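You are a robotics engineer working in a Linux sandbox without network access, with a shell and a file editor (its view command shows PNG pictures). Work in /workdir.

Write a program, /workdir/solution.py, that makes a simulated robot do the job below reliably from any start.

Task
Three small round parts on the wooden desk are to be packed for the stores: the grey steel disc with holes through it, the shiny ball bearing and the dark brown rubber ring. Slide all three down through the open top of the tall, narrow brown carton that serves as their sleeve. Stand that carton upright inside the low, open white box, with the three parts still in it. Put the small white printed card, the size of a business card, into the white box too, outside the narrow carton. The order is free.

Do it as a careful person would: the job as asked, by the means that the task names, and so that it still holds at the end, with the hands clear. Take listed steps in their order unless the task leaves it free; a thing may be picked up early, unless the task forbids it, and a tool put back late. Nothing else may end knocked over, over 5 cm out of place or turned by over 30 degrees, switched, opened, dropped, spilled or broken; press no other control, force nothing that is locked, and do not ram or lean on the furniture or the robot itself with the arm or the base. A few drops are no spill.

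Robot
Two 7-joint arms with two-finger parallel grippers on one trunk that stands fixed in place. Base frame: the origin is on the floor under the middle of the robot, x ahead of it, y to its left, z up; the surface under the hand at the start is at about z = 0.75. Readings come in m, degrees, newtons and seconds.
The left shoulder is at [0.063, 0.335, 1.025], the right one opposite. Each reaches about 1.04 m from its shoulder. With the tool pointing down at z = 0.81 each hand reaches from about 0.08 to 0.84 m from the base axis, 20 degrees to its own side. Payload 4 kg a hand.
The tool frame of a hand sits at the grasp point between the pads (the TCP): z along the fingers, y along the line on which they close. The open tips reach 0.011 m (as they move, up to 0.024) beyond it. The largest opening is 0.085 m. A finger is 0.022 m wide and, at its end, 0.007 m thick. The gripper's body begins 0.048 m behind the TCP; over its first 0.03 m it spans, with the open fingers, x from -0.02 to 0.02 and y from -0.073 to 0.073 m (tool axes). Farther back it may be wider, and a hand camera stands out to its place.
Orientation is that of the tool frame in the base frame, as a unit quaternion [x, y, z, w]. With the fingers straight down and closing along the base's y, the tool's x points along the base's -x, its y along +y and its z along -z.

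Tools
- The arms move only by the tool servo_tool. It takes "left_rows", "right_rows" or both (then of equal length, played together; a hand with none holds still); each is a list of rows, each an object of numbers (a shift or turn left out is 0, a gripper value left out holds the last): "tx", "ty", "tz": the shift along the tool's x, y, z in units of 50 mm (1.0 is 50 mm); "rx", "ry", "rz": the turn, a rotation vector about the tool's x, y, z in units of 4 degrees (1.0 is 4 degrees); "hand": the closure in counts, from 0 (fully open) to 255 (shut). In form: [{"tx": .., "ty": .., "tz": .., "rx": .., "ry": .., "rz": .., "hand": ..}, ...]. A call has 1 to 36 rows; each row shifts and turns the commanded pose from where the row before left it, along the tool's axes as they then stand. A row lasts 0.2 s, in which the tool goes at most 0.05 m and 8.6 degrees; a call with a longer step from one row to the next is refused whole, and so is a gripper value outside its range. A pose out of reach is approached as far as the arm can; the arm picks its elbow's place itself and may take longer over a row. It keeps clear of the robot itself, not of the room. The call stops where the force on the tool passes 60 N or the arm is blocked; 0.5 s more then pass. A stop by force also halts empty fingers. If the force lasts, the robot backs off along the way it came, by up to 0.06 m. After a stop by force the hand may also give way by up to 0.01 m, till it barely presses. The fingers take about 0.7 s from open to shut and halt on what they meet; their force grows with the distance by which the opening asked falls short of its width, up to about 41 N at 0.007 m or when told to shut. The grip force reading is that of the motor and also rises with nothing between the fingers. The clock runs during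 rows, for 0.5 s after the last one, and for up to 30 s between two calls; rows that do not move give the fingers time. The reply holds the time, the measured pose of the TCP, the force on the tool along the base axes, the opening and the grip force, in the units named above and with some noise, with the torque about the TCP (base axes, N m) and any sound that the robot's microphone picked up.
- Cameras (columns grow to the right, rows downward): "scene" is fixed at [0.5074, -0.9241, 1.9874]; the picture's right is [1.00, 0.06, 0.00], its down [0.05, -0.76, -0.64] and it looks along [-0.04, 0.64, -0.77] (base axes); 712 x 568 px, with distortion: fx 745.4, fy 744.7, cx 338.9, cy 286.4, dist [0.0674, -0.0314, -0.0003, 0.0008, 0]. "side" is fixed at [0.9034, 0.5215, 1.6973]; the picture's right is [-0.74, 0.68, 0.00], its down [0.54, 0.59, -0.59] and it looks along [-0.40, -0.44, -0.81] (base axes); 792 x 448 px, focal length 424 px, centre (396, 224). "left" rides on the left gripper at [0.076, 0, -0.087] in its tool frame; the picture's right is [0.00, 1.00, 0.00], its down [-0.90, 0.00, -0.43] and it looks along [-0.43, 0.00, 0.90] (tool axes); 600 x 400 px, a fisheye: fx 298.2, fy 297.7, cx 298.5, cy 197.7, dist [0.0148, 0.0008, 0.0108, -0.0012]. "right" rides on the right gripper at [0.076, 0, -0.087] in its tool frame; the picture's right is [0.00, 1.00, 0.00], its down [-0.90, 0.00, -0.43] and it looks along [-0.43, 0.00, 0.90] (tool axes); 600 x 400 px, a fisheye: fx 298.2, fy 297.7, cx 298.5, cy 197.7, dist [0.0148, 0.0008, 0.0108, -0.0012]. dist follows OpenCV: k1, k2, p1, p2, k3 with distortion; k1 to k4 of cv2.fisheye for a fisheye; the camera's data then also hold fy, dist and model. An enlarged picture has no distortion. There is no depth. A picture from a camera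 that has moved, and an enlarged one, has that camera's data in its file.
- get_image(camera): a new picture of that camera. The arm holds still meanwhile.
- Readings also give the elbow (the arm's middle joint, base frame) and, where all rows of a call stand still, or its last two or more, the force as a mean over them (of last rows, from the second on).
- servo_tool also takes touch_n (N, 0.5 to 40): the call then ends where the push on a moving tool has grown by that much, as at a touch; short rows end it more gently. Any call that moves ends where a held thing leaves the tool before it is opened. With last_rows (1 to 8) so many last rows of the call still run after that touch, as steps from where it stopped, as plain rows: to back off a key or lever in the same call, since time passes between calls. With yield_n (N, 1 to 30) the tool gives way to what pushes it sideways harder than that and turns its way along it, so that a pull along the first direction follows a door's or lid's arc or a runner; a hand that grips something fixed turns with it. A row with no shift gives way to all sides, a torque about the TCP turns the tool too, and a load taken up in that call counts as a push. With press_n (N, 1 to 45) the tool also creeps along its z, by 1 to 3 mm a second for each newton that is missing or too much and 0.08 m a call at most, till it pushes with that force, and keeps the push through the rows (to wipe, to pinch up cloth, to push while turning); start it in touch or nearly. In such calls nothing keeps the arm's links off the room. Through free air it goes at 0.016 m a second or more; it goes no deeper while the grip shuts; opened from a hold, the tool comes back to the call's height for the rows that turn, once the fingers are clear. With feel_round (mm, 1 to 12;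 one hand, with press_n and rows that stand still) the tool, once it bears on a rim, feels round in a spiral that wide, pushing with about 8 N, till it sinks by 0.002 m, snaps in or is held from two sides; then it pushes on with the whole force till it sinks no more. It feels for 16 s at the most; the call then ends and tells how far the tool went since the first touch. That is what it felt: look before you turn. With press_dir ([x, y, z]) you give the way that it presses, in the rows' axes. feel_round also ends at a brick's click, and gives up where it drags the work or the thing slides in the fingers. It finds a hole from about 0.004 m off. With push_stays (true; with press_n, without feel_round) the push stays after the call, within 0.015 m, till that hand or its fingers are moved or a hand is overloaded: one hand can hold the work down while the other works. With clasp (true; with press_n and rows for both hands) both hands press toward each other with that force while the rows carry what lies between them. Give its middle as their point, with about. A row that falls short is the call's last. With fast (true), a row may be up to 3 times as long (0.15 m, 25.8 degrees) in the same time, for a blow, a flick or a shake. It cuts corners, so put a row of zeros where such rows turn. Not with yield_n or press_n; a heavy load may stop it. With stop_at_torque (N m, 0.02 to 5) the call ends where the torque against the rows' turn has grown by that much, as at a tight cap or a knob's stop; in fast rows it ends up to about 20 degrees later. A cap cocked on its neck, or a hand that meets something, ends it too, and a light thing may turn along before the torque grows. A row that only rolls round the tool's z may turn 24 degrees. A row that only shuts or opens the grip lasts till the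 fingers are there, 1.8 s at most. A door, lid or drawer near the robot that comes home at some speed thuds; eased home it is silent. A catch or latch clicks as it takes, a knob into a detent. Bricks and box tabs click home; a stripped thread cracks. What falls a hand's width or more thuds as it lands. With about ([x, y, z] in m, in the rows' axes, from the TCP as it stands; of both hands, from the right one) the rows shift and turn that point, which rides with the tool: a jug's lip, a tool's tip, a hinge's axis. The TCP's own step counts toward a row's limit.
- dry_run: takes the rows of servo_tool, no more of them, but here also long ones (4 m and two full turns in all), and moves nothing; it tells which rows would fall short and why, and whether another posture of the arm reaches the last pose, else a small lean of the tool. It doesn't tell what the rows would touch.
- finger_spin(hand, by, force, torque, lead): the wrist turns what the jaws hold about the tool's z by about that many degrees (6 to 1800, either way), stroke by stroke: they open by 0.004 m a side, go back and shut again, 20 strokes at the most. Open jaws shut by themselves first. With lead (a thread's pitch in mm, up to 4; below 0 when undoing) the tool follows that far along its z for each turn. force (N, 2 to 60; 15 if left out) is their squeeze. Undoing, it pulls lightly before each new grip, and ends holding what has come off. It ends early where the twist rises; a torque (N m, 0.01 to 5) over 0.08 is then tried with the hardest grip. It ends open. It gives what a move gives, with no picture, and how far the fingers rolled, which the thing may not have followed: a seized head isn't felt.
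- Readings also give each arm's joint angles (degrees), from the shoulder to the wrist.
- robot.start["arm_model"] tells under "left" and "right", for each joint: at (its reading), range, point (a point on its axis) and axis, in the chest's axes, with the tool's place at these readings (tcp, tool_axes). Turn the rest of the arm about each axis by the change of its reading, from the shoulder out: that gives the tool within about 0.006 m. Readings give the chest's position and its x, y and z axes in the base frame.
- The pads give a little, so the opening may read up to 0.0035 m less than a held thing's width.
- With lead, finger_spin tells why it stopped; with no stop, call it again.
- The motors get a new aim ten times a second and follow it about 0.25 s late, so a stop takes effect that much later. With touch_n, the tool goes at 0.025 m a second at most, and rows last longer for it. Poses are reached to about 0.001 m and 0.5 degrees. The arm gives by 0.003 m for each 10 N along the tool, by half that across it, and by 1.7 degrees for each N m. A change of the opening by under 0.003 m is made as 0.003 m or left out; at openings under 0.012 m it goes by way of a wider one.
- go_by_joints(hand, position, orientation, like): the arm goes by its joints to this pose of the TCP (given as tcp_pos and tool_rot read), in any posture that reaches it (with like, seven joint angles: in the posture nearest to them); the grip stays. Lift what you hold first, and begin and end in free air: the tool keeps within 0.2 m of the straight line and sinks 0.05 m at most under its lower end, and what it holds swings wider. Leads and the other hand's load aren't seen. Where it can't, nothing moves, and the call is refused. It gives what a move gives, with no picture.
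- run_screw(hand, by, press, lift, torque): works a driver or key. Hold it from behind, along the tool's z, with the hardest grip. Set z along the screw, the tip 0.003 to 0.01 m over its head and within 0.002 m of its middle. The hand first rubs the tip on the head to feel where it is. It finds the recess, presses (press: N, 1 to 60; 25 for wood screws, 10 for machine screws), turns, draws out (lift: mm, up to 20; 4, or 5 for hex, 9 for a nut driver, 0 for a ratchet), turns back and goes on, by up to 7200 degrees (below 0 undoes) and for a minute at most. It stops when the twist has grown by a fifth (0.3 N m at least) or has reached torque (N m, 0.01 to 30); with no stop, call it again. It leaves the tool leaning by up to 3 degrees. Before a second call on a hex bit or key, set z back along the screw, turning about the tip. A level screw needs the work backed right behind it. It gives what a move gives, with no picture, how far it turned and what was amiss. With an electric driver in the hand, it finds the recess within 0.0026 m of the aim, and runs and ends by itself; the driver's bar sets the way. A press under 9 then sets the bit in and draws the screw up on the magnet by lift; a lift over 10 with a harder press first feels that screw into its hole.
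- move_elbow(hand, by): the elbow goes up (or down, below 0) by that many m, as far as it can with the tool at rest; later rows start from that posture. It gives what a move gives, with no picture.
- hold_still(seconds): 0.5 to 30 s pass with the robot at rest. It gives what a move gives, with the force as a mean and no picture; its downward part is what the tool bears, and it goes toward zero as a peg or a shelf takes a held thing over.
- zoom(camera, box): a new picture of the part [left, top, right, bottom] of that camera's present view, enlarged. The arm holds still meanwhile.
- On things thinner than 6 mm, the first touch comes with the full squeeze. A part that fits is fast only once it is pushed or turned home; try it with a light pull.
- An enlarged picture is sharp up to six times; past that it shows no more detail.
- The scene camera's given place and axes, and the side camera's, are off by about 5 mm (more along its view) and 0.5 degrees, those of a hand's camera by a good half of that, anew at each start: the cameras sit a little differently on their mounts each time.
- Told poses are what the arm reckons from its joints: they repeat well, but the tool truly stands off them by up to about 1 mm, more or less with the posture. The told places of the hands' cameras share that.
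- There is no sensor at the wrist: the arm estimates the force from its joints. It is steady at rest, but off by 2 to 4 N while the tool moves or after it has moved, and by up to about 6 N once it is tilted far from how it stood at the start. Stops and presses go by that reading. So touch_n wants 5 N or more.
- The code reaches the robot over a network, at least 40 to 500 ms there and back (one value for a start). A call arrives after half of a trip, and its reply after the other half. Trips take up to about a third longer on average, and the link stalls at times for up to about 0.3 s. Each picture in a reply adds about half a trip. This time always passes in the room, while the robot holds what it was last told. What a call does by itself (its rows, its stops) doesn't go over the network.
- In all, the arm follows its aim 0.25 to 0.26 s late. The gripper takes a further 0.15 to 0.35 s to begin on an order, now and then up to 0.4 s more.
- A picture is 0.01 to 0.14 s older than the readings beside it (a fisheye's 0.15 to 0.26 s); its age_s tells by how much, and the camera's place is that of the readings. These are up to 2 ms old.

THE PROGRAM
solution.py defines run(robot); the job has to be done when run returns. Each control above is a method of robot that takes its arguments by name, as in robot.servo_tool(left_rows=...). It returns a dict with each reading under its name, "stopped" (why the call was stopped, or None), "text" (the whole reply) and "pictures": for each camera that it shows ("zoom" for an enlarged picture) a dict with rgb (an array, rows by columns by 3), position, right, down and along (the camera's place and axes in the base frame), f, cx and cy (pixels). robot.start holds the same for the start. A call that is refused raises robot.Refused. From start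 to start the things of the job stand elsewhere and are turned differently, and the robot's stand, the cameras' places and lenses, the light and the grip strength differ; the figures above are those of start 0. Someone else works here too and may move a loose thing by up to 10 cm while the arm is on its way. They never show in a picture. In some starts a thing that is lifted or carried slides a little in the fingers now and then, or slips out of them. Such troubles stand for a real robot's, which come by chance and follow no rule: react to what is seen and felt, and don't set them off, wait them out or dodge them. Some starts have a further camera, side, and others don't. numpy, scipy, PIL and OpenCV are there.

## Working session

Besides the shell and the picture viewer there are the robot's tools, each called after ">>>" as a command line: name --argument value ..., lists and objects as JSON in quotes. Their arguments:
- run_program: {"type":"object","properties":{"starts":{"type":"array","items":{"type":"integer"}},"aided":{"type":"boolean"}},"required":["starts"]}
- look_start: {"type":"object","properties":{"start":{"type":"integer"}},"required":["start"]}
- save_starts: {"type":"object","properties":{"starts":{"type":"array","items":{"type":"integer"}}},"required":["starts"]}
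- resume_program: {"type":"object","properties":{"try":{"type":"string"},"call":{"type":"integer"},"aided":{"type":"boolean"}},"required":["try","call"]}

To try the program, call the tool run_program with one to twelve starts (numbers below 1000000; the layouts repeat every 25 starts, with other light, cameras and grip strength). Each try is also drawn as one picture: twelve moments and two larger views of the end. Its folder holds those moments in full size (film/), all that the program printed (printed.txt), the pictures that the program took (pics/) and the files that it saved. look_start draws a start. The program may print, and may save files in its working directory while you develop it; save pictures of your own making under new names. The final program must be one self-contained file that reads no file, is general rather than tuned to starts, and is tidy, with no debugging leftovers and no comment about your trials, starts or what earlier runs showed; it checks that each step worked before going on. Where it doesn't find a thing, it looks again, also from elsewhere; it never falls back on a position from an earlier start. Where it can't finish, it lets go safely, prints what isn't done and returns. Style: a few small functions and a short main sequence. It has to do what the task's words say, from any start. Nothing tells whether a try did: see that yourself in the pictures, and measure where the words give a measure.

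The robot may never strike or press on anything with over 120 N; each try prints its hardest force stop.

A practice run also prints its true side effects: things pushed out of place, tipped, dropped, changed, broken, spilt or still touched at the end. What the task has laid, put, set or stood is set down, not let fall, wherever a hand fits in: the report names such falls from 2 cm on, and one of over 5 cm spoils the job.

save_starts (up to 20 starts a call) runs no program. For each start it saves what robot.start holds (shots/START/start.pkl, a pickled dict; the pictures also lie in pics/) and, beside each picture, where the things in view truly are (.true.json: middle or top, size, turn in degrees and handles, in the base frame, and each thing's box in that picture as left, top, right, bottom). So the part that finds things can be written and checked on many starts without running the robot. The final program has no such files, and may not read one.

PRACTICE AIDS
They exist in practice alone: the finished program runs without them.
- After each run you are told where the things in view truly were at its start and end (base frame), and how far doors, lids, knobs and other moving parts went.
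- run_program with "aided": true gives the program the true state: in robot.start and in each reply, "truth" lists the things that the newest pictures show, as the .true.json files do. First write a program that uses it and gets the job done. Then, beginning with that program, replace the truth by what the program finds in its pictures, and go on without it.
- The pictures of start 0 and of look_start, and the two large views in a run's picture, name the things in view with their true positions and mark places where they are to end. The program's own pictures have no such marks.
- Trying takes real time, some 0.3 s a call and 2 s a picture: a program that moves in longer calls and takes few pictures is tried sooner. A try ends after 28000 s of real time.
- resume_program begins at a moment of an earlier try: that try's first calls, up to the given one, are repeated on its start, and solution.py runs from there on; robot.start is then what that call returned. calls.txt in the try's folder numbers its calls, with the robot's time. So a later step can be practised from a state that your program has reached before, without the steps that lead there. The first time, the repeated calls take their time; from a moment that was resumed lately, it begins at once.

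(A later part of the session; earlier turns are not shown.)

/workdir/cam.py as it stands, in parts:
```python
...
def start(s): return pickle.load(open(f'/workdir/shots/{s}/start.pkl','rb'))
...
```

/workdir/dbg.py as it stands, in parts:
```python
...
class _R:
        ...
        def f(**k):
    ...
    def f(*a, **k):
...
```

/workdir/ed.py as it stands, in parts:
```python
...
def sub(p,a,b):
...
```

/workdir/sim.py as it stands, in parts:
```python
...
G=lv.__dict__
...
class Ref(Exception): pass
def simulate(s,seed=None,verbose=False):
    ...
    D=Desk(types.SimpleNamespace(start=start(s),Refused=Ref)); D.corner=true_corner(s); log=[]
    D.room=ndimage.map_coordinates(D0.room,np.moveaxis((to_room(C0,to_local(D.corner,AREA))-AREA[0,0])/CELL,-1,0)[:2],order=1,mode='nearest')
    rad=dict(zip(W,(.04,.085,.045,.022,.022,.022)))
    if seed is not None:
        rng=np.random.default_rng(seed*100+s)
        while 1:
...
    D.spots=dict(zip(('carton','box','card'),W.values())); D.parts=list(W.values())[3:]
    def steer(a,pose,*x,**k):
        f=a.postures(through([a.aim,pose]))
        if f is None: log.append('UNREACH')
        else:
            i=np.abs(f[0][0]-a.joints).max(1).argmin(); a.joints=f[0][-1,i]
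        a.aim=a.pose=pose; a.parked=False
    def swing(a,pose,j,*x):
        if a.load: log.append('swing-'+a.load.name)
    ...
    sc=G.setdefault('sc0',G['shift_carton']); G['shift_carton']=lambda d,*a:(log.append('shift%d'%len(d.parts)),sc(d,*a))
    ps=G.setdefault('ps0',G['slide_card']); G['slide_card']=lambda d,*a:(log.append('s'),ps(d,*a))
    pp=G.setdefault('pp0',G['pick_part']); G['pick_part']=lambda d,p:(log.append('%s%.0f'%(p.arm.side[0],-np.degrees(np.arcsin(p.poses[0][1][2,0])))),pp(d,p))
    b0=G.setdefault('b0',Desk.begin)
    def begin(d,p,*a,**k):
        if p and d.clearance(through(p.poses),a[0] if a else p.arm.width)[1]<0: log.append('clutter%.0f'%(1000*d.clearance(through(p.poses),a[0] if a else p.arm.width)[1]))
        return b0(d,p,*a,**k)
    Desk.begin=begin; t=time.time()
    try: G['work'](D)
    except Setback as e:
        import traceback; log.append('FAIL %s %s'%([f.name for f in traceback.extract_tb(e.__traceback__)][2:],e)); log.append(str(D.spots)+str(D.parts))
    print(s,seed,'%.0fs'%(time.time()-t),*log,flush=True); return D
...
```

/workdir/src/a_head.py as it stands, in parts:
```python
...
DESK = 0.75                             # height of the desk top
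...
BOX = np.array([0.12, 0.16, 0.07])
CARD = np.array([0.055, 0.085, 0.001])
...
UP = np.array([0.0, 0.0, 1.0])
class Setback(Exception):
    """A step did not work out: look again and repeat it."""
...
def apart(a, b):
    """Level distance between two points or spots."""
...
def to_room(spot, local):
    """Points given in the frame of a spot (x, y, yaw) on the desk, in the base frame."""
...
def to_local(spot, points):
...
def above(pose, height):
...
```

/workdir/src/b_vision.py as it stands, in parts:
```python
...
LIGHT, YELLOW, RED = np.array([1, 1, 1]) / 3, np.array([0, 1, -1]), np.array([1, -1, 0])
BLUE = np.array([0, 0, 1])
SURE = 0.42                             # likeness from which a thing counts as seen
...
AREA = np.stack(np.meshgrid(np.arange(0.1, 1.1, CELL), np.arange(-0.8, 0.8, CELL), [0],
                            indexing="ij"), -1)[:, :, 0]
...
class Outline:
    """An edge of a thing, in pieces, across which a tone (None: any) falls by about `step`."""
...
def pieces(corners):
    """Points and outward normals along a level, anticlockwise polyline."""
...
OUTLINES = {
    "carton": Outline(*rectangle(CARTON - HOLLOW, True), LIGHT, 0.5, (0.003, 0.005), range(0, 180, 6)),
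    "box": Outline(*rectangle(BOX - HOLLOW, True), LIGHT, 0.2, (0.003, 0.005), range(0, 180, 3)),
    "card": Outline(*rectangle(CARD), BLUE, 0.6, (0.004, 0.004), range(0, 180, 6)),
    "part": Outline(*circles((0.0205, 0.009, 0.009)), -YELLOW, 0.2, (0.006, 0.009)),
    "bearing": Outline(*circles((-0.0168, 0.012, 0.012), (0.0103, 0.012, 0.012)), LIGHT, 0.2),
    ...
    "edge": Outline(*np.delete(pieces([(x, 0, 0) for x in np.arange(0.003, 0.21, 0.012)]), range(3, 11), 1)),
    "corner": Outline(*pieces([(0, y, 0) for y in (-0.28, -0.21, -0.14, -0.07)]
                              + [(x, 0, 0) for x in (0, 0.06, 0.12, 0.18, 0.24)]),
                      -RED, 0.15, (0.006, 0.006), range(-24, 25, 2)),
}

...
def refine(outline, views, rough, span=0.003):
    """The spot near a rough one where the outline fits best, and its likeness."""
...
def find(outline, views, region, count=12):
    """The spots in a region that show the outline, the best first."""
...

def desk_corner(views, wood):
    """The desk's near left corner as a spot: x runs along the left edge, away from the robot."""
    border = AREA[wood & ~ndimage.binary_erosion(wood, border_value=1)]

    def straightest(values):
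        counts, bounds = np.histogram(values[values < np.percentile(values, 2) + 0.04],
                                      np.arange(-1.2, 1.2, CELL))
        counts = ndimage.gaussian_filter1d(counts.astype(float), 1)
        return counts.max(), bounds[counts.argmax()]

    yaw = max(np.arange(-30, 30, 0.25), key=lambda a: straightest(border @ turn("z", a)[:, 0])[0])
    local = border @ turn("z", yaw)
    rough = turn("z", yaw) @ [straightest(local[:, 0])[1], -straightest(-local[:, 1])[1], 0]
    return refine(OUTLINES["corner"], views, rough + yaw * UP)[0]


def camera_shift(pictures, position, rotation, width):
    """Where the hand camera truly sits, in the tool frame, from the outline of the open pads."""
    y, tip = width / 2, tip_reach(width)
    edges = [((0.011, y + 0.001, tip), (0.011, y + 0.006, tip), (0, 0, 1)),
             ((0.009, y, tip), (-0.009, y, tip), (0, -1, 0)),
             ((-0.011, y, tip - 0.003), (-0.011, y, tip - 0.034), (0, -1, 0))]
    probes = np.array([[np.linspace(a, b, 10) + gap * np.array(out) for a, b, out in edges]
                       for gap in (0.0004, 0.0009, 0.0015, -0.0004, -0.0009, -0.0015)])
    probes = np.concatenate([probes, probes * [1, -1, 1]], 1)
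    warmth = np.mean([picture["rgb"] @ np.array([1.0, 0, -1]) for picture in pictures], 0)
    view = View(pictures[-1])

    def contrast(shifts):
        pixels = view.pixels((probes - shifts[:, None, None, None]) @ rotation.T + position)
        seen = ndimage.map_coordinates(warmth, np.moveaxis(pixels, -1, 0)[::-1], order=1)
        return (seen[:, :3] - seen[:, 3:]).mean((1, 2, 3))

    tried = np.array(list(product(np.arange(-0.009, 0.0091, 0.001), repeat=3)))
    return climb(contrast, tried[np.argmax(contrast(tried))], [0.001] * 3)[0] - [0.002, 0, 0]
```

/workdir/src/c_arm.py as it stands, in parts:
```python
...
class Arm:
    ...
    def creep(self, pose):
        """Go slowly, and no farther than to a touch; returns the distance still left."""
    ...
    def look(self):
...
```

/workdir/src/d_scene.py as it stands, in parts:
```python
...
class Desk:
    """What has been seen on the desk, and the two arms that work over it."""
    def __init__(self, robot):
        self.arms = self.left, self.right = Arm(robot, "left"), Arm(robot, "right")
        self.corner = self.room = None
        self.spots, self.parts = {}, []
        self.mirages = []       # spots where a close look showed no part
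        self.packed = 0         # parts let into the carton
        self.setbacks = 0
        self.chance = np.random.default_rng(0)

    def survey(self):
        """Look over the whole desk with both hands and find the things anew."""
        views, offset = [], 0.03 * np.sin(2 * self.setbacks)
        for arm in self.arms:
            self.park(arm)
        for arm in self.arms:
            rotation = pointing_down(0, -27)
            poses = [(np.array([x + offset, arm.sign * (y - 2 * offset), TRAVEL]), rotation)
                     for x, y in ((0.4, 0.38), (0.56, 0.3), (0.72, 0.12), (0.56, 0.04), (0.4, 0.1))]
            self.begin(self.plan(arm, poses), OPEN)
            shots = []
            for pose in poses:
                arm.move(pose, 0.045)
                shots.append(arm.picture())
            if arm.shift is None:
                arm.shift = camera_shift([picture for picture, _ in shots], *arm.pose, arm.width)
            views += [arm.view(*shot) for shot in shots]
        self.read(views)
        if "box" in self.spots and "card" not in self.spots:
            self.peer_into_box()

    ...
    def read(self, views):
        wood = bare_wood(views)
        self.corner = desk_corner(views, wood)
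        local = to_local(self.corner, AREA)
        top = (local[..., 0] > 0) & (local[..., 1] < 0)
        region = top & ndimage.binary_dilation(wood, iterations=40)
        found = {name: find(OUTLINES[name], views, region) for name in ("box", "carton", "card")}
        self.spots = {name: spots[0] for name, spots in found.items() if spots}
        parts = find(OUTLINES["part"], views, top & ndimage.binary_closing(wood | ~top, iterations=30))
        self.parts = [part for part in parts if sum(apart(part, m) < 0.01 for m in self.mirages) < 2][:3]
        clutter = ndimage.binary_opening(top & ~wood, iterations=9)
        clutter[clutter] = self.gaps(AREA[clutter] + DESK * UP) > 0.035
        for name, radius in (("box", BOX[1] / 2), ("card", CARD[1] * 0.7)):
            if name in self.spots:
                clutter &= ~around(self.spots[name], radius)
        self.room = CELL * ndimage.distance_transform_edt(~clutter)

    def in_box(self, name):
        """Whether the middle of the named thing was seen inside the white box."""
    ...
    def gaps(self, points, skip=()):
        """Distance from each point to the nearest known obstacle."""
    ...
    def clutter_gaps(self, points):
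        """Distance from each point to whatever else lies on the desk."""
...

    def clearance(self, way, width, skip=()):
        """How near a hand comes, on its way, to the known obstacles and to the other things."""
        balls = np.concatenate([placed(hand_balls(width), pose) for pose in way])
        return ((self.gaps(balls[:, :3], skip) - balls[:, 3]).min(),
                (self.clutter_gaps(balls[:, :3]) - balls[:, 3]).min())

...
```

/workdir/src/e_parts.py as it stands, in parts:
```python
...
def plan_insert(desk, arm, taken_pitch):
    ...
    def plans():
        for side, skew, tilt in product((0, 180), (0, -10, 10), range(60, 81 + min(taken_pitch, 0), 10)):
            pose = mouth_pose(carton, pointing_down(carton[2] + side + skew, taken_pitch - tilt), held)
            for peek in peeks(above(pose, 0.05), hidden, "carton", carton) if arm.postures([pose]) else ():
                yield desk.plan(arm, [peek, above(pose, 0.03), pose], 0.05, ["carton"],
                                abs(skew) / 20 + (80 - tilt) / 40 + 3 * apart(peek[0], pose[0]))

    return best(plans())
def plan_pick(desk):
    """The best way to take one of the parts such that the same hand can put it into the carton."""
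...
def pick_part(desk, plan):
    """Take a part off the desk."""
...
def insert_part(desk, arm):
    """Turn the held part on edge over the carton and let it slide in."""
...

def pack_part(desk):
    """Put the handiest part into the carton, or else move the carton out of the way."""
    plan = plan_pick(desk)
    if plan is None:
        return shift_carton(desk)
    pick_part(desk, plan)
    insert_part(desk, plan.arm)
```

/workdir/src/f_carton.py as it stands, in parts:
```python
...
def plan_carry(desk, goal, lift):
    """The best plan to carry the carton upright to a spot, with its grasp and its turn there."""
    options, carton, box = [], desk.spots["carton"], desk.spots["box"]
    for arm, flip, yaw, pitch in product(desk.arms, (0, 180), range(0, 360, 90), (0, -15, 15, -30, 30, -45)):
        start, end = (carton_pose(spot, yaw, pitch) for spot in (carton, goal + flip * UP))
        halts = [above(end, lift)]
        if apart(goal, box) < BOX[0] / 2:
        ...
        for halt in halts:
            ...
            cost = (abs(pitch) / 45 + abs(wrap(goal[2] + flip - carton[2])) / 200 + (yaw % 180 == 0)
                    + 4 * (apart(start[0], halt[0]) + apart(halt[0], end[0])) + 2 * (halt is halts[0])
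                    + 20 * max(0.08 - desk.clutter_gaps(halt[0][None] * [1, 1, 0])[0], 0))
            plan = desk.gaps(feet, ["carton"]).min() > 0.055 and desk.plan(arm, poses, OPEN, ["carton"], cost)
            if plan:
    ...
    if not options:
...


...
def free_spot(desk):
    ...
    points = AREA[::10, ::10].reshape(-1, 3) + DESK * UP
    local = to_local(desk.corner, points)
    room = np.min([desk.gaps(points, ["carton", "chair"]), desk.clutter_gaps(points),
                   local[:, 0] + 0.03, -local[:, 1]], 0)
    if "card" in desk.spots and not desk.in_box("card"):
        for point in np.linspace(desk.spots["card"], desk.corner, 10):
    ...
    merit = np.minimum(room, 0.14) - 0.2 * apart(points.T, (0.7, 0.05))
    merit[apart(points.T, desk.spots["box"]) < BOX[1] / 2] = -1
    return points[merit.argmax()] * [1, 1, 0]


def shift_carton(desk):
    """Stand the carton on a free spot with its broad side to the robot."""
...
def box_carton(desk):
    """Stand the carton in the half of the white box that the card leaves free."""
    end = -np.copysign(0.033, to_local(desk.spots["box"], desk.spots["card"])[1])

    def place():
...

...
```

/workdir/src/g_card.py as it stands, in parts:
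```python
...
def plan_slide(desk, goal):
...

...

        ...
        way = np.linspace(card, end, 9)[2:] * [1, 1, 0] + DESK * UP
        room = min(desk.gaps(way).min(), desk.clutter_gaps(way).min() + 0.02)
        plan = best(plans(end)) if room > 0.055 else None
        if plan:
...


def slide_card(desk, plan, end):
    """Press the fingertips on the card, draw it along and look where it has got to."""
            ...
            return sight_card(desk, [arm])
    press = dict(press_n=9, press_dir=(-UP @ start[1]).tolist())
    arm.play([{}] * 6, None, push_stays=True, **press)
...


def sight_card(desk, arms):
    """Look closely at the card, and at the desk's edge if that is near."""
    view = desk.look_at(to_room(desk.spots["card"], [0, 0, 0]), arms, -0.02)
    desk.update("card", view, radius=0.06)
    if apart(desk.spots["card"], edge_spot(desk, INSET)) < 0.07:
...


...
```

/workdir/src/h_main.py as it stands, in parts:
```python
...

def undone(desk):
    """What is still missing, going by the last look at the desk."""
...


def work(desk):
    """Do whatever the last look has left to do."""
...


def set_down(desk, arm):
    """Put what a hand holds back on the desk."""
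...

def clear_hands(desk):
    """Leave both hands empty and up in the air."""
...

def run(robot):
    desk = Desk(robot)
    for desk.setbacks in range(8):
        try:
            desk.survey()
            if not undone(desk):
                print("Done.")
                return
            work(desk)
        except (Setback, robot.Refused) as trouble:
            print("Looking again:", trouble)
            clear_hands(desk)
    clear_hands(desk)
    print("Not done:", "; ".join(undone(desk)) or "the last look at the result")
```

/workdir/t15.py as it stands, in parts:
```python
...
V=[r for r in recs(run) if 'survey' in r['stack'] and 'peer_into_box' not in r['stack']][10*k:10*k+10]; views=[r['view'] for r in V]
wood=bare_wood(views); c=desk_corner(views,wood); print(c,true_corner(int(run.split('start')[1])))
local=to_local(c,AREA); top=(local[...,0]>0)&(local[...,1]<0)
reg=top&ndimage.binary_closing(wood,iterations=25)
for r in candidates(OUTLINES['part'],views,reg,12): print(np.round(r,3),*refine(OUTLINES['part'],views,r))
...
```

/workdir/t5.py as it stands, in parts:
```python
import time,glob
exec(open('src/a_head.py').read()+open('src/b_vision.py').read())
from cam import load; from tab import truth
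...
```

```bash
cd /workdir && cat > p1.py <<'EOF'
from ed import sub
import re
s=open('src/b_vision.py').read()
a=s.index('def desk_corner'); b=s.index('def camera_shift'); open('src/b_vision.py','w').write(s[:a]+s[b:])
sub('b','''    "corner": Outline(*pieces([(0, y, 0) for y in (-0.28, -0.21, -0.14, -0.07)]
                              + [(x, 0, 0) for x in (0, 0.06, 0.12, 0.18, 0.24)]),
                      -RED, 0.15, (0.006, 0.006), range(-24, 25, 2)),
''','''    "corner": Outline(*pieces([(0, y, 0) for y in (-0.6, -0.45, -0.3, -0.15)]
                              + [(x, 0, 0) for x in (0, 0.06, 0.12, 0.18, 0.24)]),
                      -WOODEN, 0.25, (0.008, 0.008), range(-20, 21)),
''')
sub('b','BLUE = np.array([0, 0, 1])','BLUE, WOODEN = np.array([0, 0, 1]), np.array([3, -1, -1]) / 2')
sub('d','''        self.corner = desk_corner(views, wood)
''','''        if self.corner is None:
            corners = find(OUTLINES["corner"], views, ndimage.binary_dilation(wood, iterations=25))
            if not corners:
                raise Setback("the desk's corner is not in sight")
            self.corner = corners[0]
''')
sub('d','''        self.corner = self.room = None
''','''        self.corner = None      # the near left corner as a spot: its x runs along the left edge
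        self.room = None        # for each cell of AREA, the distance to the other things
''')
sub('d','''        self.setbacks = 0
''','''        self.setbacks = self.surveys = 0
''')
sub('d','''    def survey(self):
        """Look over the whole desk with both hands and find the things anew."""
        views, offset = [], 0.03 * np.sin(2 * self.setbacks)
''','''    def search(self):
        """Find all the things anew; look again from other places while one is missing."""
        for _ in range(3):
            self.survey()
            if len(self.spots) == 3 and self.packed + len(self.parts) >= 3:
                return

    def survey(self):
        """Look over the whole desk with both hands."""
        views, offset = [], 0.03 * np.sin(2 * self.surveys)
        self.surveys += 1
''')
sub('d','''    def clearance(self, way''','''    def bare_room(self, points):
        """How much bare desk lies round the place under each point, the loose things aside."""
        points = np.atleast_2d(points) * [1, 1, 0] + DESK * UP
        local = to_local(self.corner, points)
        off_box = np.abs(to_local(self.spots["box"], points)) - BOX / 2
        return np.min([self.clutter_gaps(points), local[:, 0], -local[:, 1], off_box.max(1)], 0)

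    def risk(self, pose):
        """The cost of holding a thing where it would not fall on bare desk."""
        return 12 * np.clip(0.07 - self.bare_room(pose[0])[0], 0, 0.1)

    def clearance(self, way''')
sub('e','''                yield desk.plan(arm, [peek, above(pose, 0.03), pose], 0.05, ["carton"],
                                abs(skew) / 20 + (80 - tilt) / 40 + 3 * apart(peek[0], pose[0]))
''','''                cost = abs(skew) / 20 + (80 - tilt) / 40 + 3 * apart(peek[0], pose[0]) + desk.risk(peek)
                yield desk.plan(arm, [peek, above(pose, 0.03), pose], 0.05, ["carton"], cost)
''')
sub('f','''                    + 4 * (apart(start[0], halt[0]) + apart(halt[0], end[0])) + 2 * (halt is halts[0])
                    + 20 * max(0.08 - desk.clutter_gaps(halt[0][None] * [1, 1, 0])[0], 0))
''','''                    + 4 * (apart(start[0], halt[0]) + apart(halt[0], end[0]))
                    + (1.5 if halt is halts[0] else desk.risk(halt)))
''')
sub('f','''    local = to_local(desk.corner, points)
    room = np.min([desk.gaps(points, ["carton", "chair"]), desk.clutter_gaps(points),
                   local[:, 0] + 0.03, -local[:, 1]], 0)
''','''    room = np.minimum(desk.gaps(points, ["carton", "chair"]), desk.bare_room(points))
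''')
sub('f','''    merit[apart(points.T, desk.spots["box"]) < BOX[1] / 2] = -1
''','')
sub('f','''    end = -np.copysign(0.033, to_local(desk.spots["box"], desk.spots["card"])[1])
''','''    card = desk.spots.get("card", desk.spots["box"])
    end = -np.copysign(0.033, to_local(desk.spots["box"], card)[1])
''')
sub('g','''        room = min(desk.gaps(way).min(), desk.clutter_gaps(way).min() + 0.02)
''','''        room = min(desk.gaps(way).min(), desk.clutter_gaps(way).min() + 0.02,
                   desk.bare_room(end)[0] + 0.01 if detour else 1)
''')
s=open('src/g_card.py').read()
a=s.index('def slide_card'); b=s.index('    press = dict(')
s=s[:a]+'''def reach_card(desk, plan):
    """Bring the fingertips to just over the card; returns whether it shows under them."""
    arm = desk.begin(plan, 0.016)
    if arm.creep(above(plan.poses[1], 0.006)) > 0.004:
        raise Setback("the hand met something on its way to the card")
    return refine(replace(OUTLINES["card"], step=0.3, least=2), [arm.look()], desk.spots["card"])[1] > SURE


def slide_card(desk, plan, end):
    """Press the fingertips on the card, draw it along and look where it has got to."""
    arm, card, (_, start, finish) = plan.arm, desk.spots["card"], plan.poses
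    if not reach_card(desk, plan):
        sight_card(desk, [arm])
        if apart(card, desk.spots["card"]) > 0.008:
            return
        reach_card(desk, plan)
'''+s[b:]
open('src/g_card.py','w').write(s)
sub('g','radius=0.06)','radius=0.12)')
sub('e','''def pack_part(desk):
    """Put the handiest part into the carton, or else move the carton out of the way."""
    plan = plan_pick(desk)
    if plan is None:
        return shift_carton(desk)
    pick_part(desk, plan)
    insert_part(desk, plan.arm)
''','''def pack_parts(desk):
    """Put the parts into the carton, the handiest first; move the carton if it is in the way."""
    while desk.parts:
        plan = plan_pick(desk)
        if plan:
            pick_part(desk, plan)
            insert_part(desk, plan.arm)
        else:
            shift_carton(desk)
''')
s=open('src/h_main.py').read()
a=s.index('def work'); b=s.index('def set_down'); c=s.index('def run')
s=s[:a]+'''def open_steps(desk):
    """The steps that are still to do and whose things are in sight."""
    if not {"carton", "box"} <= set(desk.spots):
        return []
    steps = {pack_parts: desk.parts,
             pack_card: "card" in desk.spots and not desk.in_box("card"),
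             box_carton: not desk.in_box("carton")}
    return [step for step, needed in steps.items() if needed]


'''+s[b:c]+'''def run(robot):
    desk = Desk(robot)
    for desk.setbacks in range(ROUNDS):
        try:
            desk.search()
            steps = open_steps(desk)
            if not steps:
                break
            for step in steps:
                step(desk)
        except (Setback, robot.Refused) as trouble:
            print("Looking again:", trouble)
            clear_hands(desk)
    clear_hands(desk)
    print("Not done: " + "; ".join(undone(desk)) if undone(desk) else "Done.")
'''
s=s.replace('def undone','ROUNDS = 20                             # of looking and working, at the most\n\n\ndef undone')
open('src/h_main.py','w').write(s)
sub('/workdir/sim.py',"try: G['work'](D)","try: [f(D) for f in G['open_steps'](D)]")
sub('/workdir/sim.py',"    D.spots=dict(zip(","""    if seed and seed>=20:
        D.spots={'carton':W['narrow carton'],'box':W['small white box']}
        while 1:
            p=np.array([*to_room(D.corner,[rng.uniform(.03,.42),-rng.uniform(.02,1.0),0])[:2],rng.uniform(0,180)])
            c=to_room(p,np.array(list(product(np.linspace(-.5,.5,5),np.linspace(-.5,.5,5),[0])))*CARD)
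            if D.gaps(c).min()>0 and D.bare_room(p)[0]>0.02 and p[1]>W['small white box'][1]-.05 and D.gaps(c).min()<0.07: W['supplier card']=p; break
    D.spots=dict(zip(""")
sub('/workdir/sim.py',"    def steer(a,","    if seed and seed>=20: D.parts=[]\n    def steer(a,")
sub('/workdir/t15.py',"c=desk_corner(views,wood)","c=find(OUTLINES['corner'],views,ndimage.binary_dilation(wood,iterations=25))[0]")
sub('/workdir/t15.py',"binary_closing(wood,iterations=25)","binary_closing(wood|~top,iterations=30)")
EOF
python3 p1.py && bash mk.sh && (python3 sim.py n 20 21 22 > v/sim1.txt 2>&1 & python3 sim.py 23 24 25 26 27 > v/sim2.txt 2>&1 & wait); grep -h -E "FAIL|UNREACH|Error" v/sim1.txt v/sim2.txt | sed 's/array//g; s/  */ /g' | cut -c1-260; wc -l v/sim1.txt v/sim2.txt
```

```text
AttributeError: 'NoneType' object has no attribute 'at'
AttributeError: 'NoneType' object has no attribute 'at'
  19 v/sim1.txt
  19 v/sim2.txt
  38 total
```

```bash
cd /workdir && ls && wc -l src/*.py && cat sim.py && cat mk.sh
```

```text
__pycache__
base.py
cam.py
dbg.py
e1.py
e2.py
e3.py
e4.py
e5.py
ed.py
kin.py
lg.sh
lv.py
miss.py
mk.sh
mont.py
p1.py
pics
runs
shots
sim.py
slides.py
solution.py
src
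src_v1
start0
t1.py
t10.py
t11.py
t12.py
t13.py
t14.py
t15.py
t16.py
t17.py
t18.py
t19.py
t2.py
t20.py
t3.py
t4.py
t5.py
t6.py
t7.py
t8.py
t9.py
tab.py
v
x1.py
x2.py
  107 src/a_head.py
  246 src/b_vision.py
  215 src/c_arm.py
  215 src/d_scene.py
   93 src/e_parts.py
  106 src/f_carton.py
  196 src/g_card.py
   56 src/h_main.py
 1234 total
# planner-only dry simulation on true layouts, optionally with one thing displaced
import sys
from lv import *
import lv
G=lv.__dict__
D0=desk('012_start54'); C0=true_corner(54)
class Ref(Exception): pass
def simulate(s,seed=None,verbose=False):
    T=truth(s); W={n:np.array([*T[n]['centre'][:2],T[n]['yaw']]) for n in ('narrow carton','small white box','supplier card','threading die','ball bearing','oil seal')}
    D=Desk(types.SimpleNamespace(start=start(s),Refused=Ref)); D.corner=true_corner(s); log=[]
    D.room=ndimage.map_coordinates(D0.room,np.moveaxis((to_room(C0,to_local(D.corner,AREA))-AREA[0,0])/CELL,-1,0)[:2],order=1,mode='nearest')
    rad=dict(zip(W,(.04,.085,.045,.022,.022,.022)))
    if seed is not None:
        rng=np.random.default_rng(seed*100+s)
        while 1:
            n=rng.choice(list(W)) if seed<10 else 'supplier card'; p=W[n]+turn('z',rng.uniform(0,360))@[rng.uniform(.04,.1),0,0]+[0,0,rng.uniform(-20,20)]
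            if all(apart(p,W[m])>rad[n]+rad[m]+.01 for m in W if m!=n) and to_local(D.corner,p)[0]>rad[n] and D.clutter_gaps(p[None]*[1,1,0])[0]>rad[n]*(1 if seed<10 else .3): W[n]=p; log.append('moved '+n[-6:]); break
    if seed and seed>=20:
        D.spots={'carton':W['narrow carton'],'box':W['small white box']}
        while 1:
            p=np.array([*to_room(D.corner,[rng.uniform(.03,.42),-rng.uniform(.02,1.0),0])[:2],rng.uniform(0,180)])
            c=to_room(p,np.array(list(product(np.linspace(-.5,.5,5),np.linspace(-.5,.5,5),[0])))*CARD)
            if D.gaps(c).min()>0 and D.bare_room(p)[0]>0.02 and p[1]>W['small white box'][1]-.05 and D.gaps(c).min()<0.07: W['supplier card']=p; break
    D.spots=dict(zip(('carton','box','card'),W.values())); D.parts=list(W.values())[3:]
    if seed and seed>=20: D.parts=[]
    def steer(a,pose,*x,**k):
        f=a.postures(through([a.aim,pose]))
        if f is None: log.append('UNREACH')
        else:
            i=np.abs(f[0][0]-a.joints).max(1).argmin(); a.joints=f[0][-1,i]
        a.aim=a.pose=pose; a.parked=False
    def swing(a,pose,j,*x):
        if a.load: log.append('swing-'+a.load.name)
        a.aim=a.pose=pose; a.joints=j; a.parked=False
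    def grip(a,w): a.width=max(w,.001); a.squeeze=10
    Arm.steer=steer; Arm.swing=swing; Arm.grip=grip; Arm.look=lambda a:None; Arm.play=lambda *a,**k:None
    Desk.peer_into_box=lambda d:d.spots.update(card=np.array([*d.right.aim[0][:2],0])*0.2+0.8*d.spots['box'])
    G['confirm']=lambda n,v,e,**k:e; G['confirm_part']=lambda v,e:e; G['comb']=lambda *a:(0,0); G['find']=lambda *a:[]
    sc=G.setdefault('sc0',G['shift_carton']); G['shift_carton']=lambda d,*a:(log.append('shift%d'%len(d.parts)),sc(d,*a))
    ps=G.setdefault('ps0',G['slide_card']); G['slide_card']=lambda d,*a:(log.append('s'),ps(d,*a))
    pp=G.setdefault('pp0',G['pick_part']); G['pick_part']=lambda d,p:(log.append('%s%.0f'%(p.arm.side[0],-np.degrees(np.arcsin(p.poses[0][1][2,0])))),pp(d,p))
    b0=G.setdefault('b0',Desk.begin)
    def begin(d,p,*a,**k):
        if p and d.clearance(through(p.poses),a[0] if a else p.arm.width)[1]<0: log.append('clutter%.0f'%(1000*d.clearance(through(p.poses),a[0] if a else p.arm.width)[1]))
        return b0(d,p,*a,**k)
    Desk.begin=begin; t=time.time()
    try: [f(D) for f in G['open_steps'](D)]
    except Setback as e:
        import traceback; log.append('FAIL %s %s'%([f.name for f in traceback.extract_tb(e.__traceback__)][2:],e)); log.append(str(D.spots)+str(D.parts))
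    print(s,seed,'%.0fs'%(time.time()-t),*log,flush=True); return D
if __name__=='__main__':
    for seed in sys.argv[1:]:
        for s in range(25): simulate(s,None if seed=='n' else int(seed))
cd /workdir; cat src/*.py > solution.py; [ "$1" = final ] || cat dbg.py >> solution.py; python3 -m py_compile solution.py
```

```bash
cd /workdir && cat src/a_head.py src/b_vision.py
```

```text
"""Pack three round parts into a narrow carton, stand it in a white box, and add a card."""
from contextlib import suppress
from dataclasses import dataclass, replace
from itertools import product

import cv2
import numpy as np
from scipy import ndimage
from scipy.spatial.transform import Rotation

DESK = 0.75                             # height of the desk top
CARTON = np.array([0.05, 0.07, 0.17])   # outer sizes, m
BOX = np.array([0.12, 0.16, 0.07])
CARD = np.array([0.055, 0.085, 0.001])
WALL = 0.004                            # thickness of the cardboard
UP = np.array([0.0, 0.0, 1.0])


class Setback(Exception):
    """A step did not work out: look again and repeat it."""


# ---------------------------------------------------------------- geometry

def turn(axis, degrees):
    return Rotation.from_euler(axis, degrees, degrees=True).as_matrix()


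def pointing_down(yaw, pitch=0.0, roll=0.0):
    """Tool orientation with the camera's side toward `yaw`; a pitch below 0 lifts that side."""
    return Rotation.from_euler("ZYX", [yaw, pitch, roll + 180], degrees=True).as_matrix()


def wrap(angle, period=360):
    return (angle + period / 2) % period - period / 2


def apart(a, b):
    """Level distance between two points or spots."""
    return np.hypot(a[0] - b[0], a[1] - b[1])


def to_room(spot, local):
    """Points given in the frame of a spot (x, y, yaw) on the desk, in the base frame."""
    return np.asarray(local) @ turn("z", spot[2]).T + [spot[0], spot[1], DESK]


def to_local(spot, points):
    return (np.asarray(points) - [spot[0], spot[1], DESK]) @ turn("z", spot[2])


def between(start, end, step, swing):
    """Poses on the straight way from one pose to another, without the first."""
    spin = Rotation.from_matrix(start[1].T @ end[1]).as_rotvec()
    count = int(0.99 + max(np.linalg.norm(end[0] - start[0]) / step,
                           np.degrees(np.linalg.norm(spin)) / swing))
    shares = np.linspace(0, 1, count + 1)[:, None]
    return list(zip(start[0] + shares * (end[0] - start[0]),
                    start[1] @ Rotation.from_rotvec(shares * spin).as_matrix()))[1:]


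def through(poses):
    """The poses, with enough others between them to judge the way."""
    return poses[:1] + [pose for a, b in zip(poses, poses[1:]) for pose in between(a, b, 0.04, 20)]


def above(pose, height):
    return pose[0] + height * UP, pose[1]


def behind(pose, distance):
    """The pose drawn back along its fingers."""
    return pose[0] - distance * pose[1][:, 2], pose[1]


def at_height(pose, height):
    return above(pose, height - pose[0][2])


def tip_reach(width):
    """How far the fingertips stand beyond the TCP at this opening."""
    return np.sqrt(0.05715 ** 2 - (width / 2 - 0.0055) ** 2) - 0.0326


def tip_drop(rotation, width):
    """How far the lowest corner of the pads lies under the TCP."""
    return 0.011 * abs(rotation[2, 0]) - tip_reach(width) * rotation[2, 2]


def hand_balls(width):
    """Fingers, body and camera of a hand as balls (x, y, z, radius) in the tool frame."""
    y, tip = width / 2, tip_reach(width)
    half = [(0.007, y + 0.0035, tip - 0.004, 0.005), (-0.007, y + 0.0035, tip - 0.004, 0.005),
            (0.006, y + 0.005, tip - 0.014, 0.007), (-0.006, y + 0.005, tip - 0.014, 0.007),
            (0, y + 0.007, tip - 0.027, 0.012), (0, y + 0.012, tip - 0.046, 0.018),
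            (0, y / 2 + 0.036, tip / 2 - 0.054, 0.018), (0, y / 6 + 0.049, -0.062, 0.018),
            (0, 0.035, -0.08, 0.025), (0.06, 0.025, -0.15, 0.025)]
    middle = [(0, 0, -0.076, 0.028), (0.082, 0, -0.1, 0.026), (0.05, 0, -0.115, 0.022),
              (-0.04, 0, -0.1, 0.026)] + [(0, 0, -z, 0.048) for z in np.arange(0.11, 0.32, 0.04)]
    return np.array(half + [(a, -b, c, r) for a, b, c, r in half] + middle)


def placed(balls, pose):
    """Balls of the tool frame, in the base frame."""
    return np.c_[balls[:, :3] @ pose[1].T + pose[0], balls[:, 3]]


# ---------------------------------------------------------------- seeing

LIGHT, YELLOW, RED = np.array([1, 1, 1]) / 3, np.array([0, 1, -1]), np.array([1, -1, 0])
BLUE, WOODEN = np.array([0, 0, 1]), np.array([3, -1, -1]) / 2
SURE = 0.42                             # likeness from which a thing counts as seen
CELL = 0.002
AREA = np.stack(np.meshgrid(np.arange(0.1, 1.1, CELL), np.arange(-0.8, 0.8, CELL), [0],
                            indexing="ij"), -1)[:, :, 0]


class View:
    """A hand camera's picture, which tells the log colour seen at points of the room."""

    def __init__(self, picture, shift=0.0, hidden=()):
        self.picture = picture
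        self.eye = np.asarray(picture["position"]) + shift
        self.axes = np.array([picture["right"], picture["down"], picture["along"]])
        self.colour = np.log(picture["rgb"].astype(np.float32) + 15)
        blind = np.ones(self.colour.shape[:2], np.uint8)
        cv2.circle(blind, (int(picture["cx"]), int(picture["cy"])), int(1.08 * picture["f"]), 0, -1)
        for *centre, radius in hidden:
            size = picture["f"] * radius / np.linalg.norm(centre - self.eye)
            cv2.circle(blind, self.pixels(centre).astype(int).tolist(), int(size + 3), 1, -1)
        self.colour[blind > 0] = np.nan

    def pixels(self, points):
        lens = self.picture
        x, y, z = np.moveaxis((points - self.eye) @ self.axes.T, -1, 0)
        off_axis = np.hypot(x, y) + 1e-9
        angle = np.arctan2(off_axis, z)
        scale = angle * np.polyval([*lens["dist"][::-1], 1], np.minimum(angle, 1.5) ** 2) / off_axis
        return np.stack([lens["cx"] + lens["f"] * scale * x,
                         lens["cy"] + lens["fy"] * scale * y], -1) - 0.5

    def at(self, points):
        """Colours at an array of points; NaN where they aren't in sight."""
        where = self.pixels(points).astype(np.float32).reshape(len(points), -1, 2)
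        return cv2.remap(self.colour, where, None, cv2.INTER_LINEAR,
                         borderValue=(np.nan,) * 3).reshape(points.shape)


@dataclass
class Outline:
    """An edge of a thing, in pieces, across which a tone (None: any) falls by about `step`."""
    points: np.ndarray      # piece, point, xyz in the thing's frame
    normals: np.ndarray
    tone: np.ndarray = None
    step: float = 0.35
    reach: tuple = (0.002, 0.002)   # how far the tone is compared on the high and the low side
    yaws: range = range(1)
    least: int = 5          # so many pieces have to be in sight

    def probes(self):
        """Points just on the high side and just on the low side of the edge."""
        offsets = np.outer([-self.reach[0], self.reach[1]], [0.3, 0.65, 1])
        return self.points + offsets[:, :, None, None, None] * self.normals

    def raised(self, height):
        return replace(self, points=self.points + height * UP)


def pieces(corners):
    """Points and outward normals along a level, anticlockwise polyline."""
    start, end = np.array(corners[:-1], float), np.array(corners[1:], float)
    points = start[:, None] + np.linspace(0.1, 0.9, 6)[:, None] * (end - start)[:, None]
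    normals = np.cross(end - start, UP) / np.linalg.norm(end - start, axis=1, keepdims=True)
    return points, np.broadcast_to(normals[:, None], points.shape)


def rectangle(size, inward=False):
    corners = np.array([(1, 0, 2), (1, 1, 2), (0, 1, 2), (-1, 1, 2), (-1, 0, 2), (-1, -1, 2),
                        (0, -1, 2), (1, -1, 2), (1, 0, 2)]) * size / 2
    return pieces(corners[::-1] if inward else corners)


def circles(*sizes):
    """Circles as (radius, height of the +x half, of the other half); a radius below 0 faces in."""
    angle = np.radians(np.arange(0, 360, 7.5)).reshape(8, 6)
    normals = np.stack([np.cos(angle), np.sin(angle), 0 * angle], -1)
    points = [radius * normals + np.where(normals[..., :1] > 0, near, far) * UP
              for radius, near, far in sizes]
    return np.concatenate(points), np.concatenate([normals] * len(sizes))


HOLLOW = np.array([2 * WALL, 2 * WALL, 0])
OUTLINES = {
    "carton": Outline(*rectangle(CARTON - HOLLOW, True), LIGHT, 0.5, (0.003, 0.005), range(0, 180, 6)),
    "box": Outline(*rectangle(BOX - HOLLOW, True), LIGHT, 0.2, (0.003, 0.005), range(0, 180, 3)),
    "card": Outline(*rectangle(CARD), BLUE, 0.6, (0.004, 0.004), range(0, 180, 6)),
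    "part": Outline(*circles((0.0205, 0.009, 0.009)), -YELLOW, 0.2, (0.006, 0.009)),
    "bearing": Outline(*circles((-0.0168, 0.012, 0.012), (0.0103, 0.012, 0.012)), LIGHT, 0.2),
    "ring": Outline(*circles((0.0215, 0, 0.009), (0.0138, 0.009, 0)), None, 0.42),
    "disc": Outline(*circles((0.019, 0.014, 0.014)), None, 0.42),
    "edge": Outline(*np.delete(pieces([(x, 0, 0) for x in np.arange(0.003, 0.21, 0.012)]), range(3, 11), 1)),
    "corner": Outline(*pieces([(0, y, 0) for y in (-0.6, -0.45, -0.3, -0.15)]
                              + [(x, 0, 0) for x in (0, 0.06, 0.12, 0.18, 0.24)]),
                      -WOODEN, 0.25, (0.008, 0.008), range(-20, 21)),
}


def known_mean(values, axis, least=1):
    """Mean of the values that aren't NaN; NaN where fewer than `least` are known."""
    count = np.isfinite(values).sum(axis)
    return np.where(count >= least, np.nansum(values, axis) / np.maximum(count, 1), np.nan)


def likeness(outline, views, spots):
    """For each spot, how well the views show the outline there: about 0 to 1."""
    probes = outline.probes()
    turned = np.einsum("sij,...j->s...i", turn("z", spots[:, 2:]), probes)
    points = turned + (spots * [1, 1, 0] + DESK * UP)[:, None, None, None, None]
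    scores = []
    for view in views:
        colour = view.at(points)
        change = (colour[:, 0] - colour[:, 1]).mean(1)
        tone = outline.tone
        if tone is None:
            tone = known_mean(change, 2)[:, :, None]
            tone /= np.linalg.norm(tone, axis=-1, keepdims=True) + 1e-9
        piece = known_mean(np.tanh((change * tone).sum(-1) / outline.step), 2, 3)
        mean = known_mean(piece, 1, outline.least)
        scores.append(mean - 0.7 * known_mean(np.abs(piece - mean[:, None]), 1))
    ranked = np.sort(np.nan_to_num(scores, nan=0.0), 0)
    return ranked[-min(len(views), 3):].mean(0)


def climb(score, start, span, rounds=5):
    """The best value near `start` and its score, on ever finer grids."""
    best = np.array(start, float)
    grid = np.array(list(product(*[np.linspace(-s, s, 5) if s else [0] for s in span])))
    for level in range(rounds):
        tried = best + grid / 2 ** level
        scores = score(tried)
        best = tried[np.argmax(scores)]
    return best, scores.max()


def candidates(outline, views, region, count):
    """Rough spots in a region of AREA where the views, laid over each other, show the outline."""
    rows, columns = ndimage.find_objects(ndimage.maximum_filter(region, 121).astype(int))[0]
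    plane = AREA[rows, columns] + (DESK + outline.points[..., 2].mean()) * UP
    layers = []
    for view in views:
        tone = view.at(plane) @ outline.tone
        around = cv2.blur(np.nan_to_num(tone), (31, 31)) / (cv2.blur(1.0 * np.isfinite(tone), (31, 31)) + 1e-9)
        layers.append(np.tanh((tone - around) / outline.step / 2))
    fused = np.nan_to_num(known_mean(np.array(layers), 0)).astype(np.float32)
    responses = []
    for yaw in outline.yaws:
        cells = np.round(outline.probes() @ turn("z", yaw).T / CELL).astype(int)[..., :2]
        half = np.abs(cells).max() + 3
        kernel = np.zeros((2 * half + 1,) * 2, np.float32)
        for side, sign in zip(cells + half, (1, -1)):
            np.add.at(kernel, (side[..., 0], side[..., 1]), sign)
        responses.append(cv2.filter2D(fused, -1, cv2.GaussianBlur(kernel, (0, 0), 0.7)))
    best, which = np.max(responses, 0), np.argmax(responses, 0)
    peaks = np.argwhere((best == ndimage.maximum_filter(best, 11)) & region[rows, columns])
    peaks = sorted(map(tuple, peaks), key=lambda peak: -best[peak])[:count]
    return [(*plane[peak][:2], outline.yaws[which[peak]]) for peak in peaks]


def refine(outline, views, rough, span=0.003):
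    """The spot near a rough one where the outline fits best, and its likeness."""
    swing = outline.yaws.step * 0.6 if len(outline.yaws) > 1 else 0
    return climb(lambda spots: likeness(outline, views, spots), rough, (span, span, swing))


def find(outline, views, region, count=12):
    """The spots in a region that show the outline, the best first."""
    fits = [refine(outline, views, rough) for rough in candidates(outline, views, region, count)]
    spots = []
    for spot, score in sorted(fits, key=lambda fit: -fit[1]):
        if score > SURE and all(apart(spot, other) > 0.03 for other in spots):
            spots.append(spot)
    return spots


def around(spot, radius):
    """The region of AREA within a radius of a spot."""
    return np.linalg.norm(AREA[..., :2] - spot[:2], axis=-1) < radius


def confirm(name, view, expected, radius=0.016, rise=0.0):
    """The exact spot of a thing that should be within a radius of an expected one."""
    spots = find(OUTLINES[name].raised(rise), [view], around(expected, radius), 3)
    twist = wrap(spots[0][2] - expected[2], 180) if spots else np.inf
    if abs(twist) > 800 * radius:
        raise Setback(f"the {name} is not where it was expected")
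    return np.array([*spots[0][:2], expected[2] + twist])


def comb(outline, view, rough, spans):
    """The best fit of a sharp outline within spans of x, y and yaw, and its likeness."""
    def score(spots):
        return likeness(outline, [view], spots)

    tried = rough + np.array(list(product(*[np.linspace(-s, s, 27) if s else [0] for s in spans])))
    return climb(score, tried[np.argmax(score(tried))], np.divide(spans, 13), 3)


def confirm_part(view, expected):
    """The exact spot of the round part near an expected one, or None."""
    toward = view.eye - expected
    rough = np.array([*expected[:2], np.degrees(np.arctan2(toward[1], toward[0]))])
    for name in ("bearing", "ring", "disc"):
        spot, score = comb(OUTLINES[name], view, rough, (0.014, 0.014, 0))
        if score > SURE:
            return spot
    return None


def bare_wood(views):
    """The region of AREA where the views show the bare desk top."""
    plane = AREA + DESK * UP
    ahead = (np.abs(plane[..., 0] - 0.62) < 0.12) & (np.abs(plane[..., 1]) < 0.35)
    votes = []
    for view in views:
        hue = cv2.GaussianBlur(view.at(plane) @ np.c_[RED, YELLOW], (5, 5), 1)
        off = np.linalg.norm((hue - np.nanmedian(hue[ahead], 0)) / [0.1, 0.17], axis=-1)
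        votes.append(np.where(np.isfinite(off), off < 1, np.nan))
    wood = ndimage.binary_opening(known_mean(np.array(votes), 0) > 0.3, iterations=2)
    labels, _ = ndimage.label(wood)
    return labels == np.bincount(labels[ahead & wood]).argmax()


def camera_shift(pictures, position, rotation, width):
    """Where the hand camera truly sits, in the tool frame, from the outline of the open pads."""
    y, tip = width / 2, tip_reach(width)
    edges = [((0.011, y + 0.001, tip), (0.011, y + 0.006, tip), (0, 0, 1)),
             ((0.009, y, tip), (-0.009, y, tip), (0, -1, 0)),
             ((-0.011, y, tip - 0.003), (-0.011, y, tip - 0.034), (0, -1, 0))]
    probes = np.array([[np.linspace(a, b, 10) + gap * np.array(out) for a, b, out in edges]
                       for gap in (0.0004, 0.0009, 0.0015, -0.0004, -0.0009, -0.0015)])
    probes = np.concatenate([probes, probes * [1, -1, 1]], 1)
    warmth = np.mean([picture["rgb"] @ np.array([1.0, 0, -1]) for picture in pictures], 0)
    view = View(pictures[-1])

    def contrast(shifts):
        pixels = view.pixels((probes - shifts[:, None, None, None]) @ rotation.T + position)
        seen = ndimage.map_coordinates(warmth, np.moveaxis(pixels, -1, 0)[::-1], order=1)
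        return (seen[:, :3] - seen[:, 3:]).mean((1, 2, 3))

    tried = np.array(list(product(np.arange(-0.009, 0.0091, 0.001), repeat=3)))
    return climb(contrast, tried[np.argmax(contrast(tried))], [0.001] * 3)[0] - [0.002, 0, 0]
```

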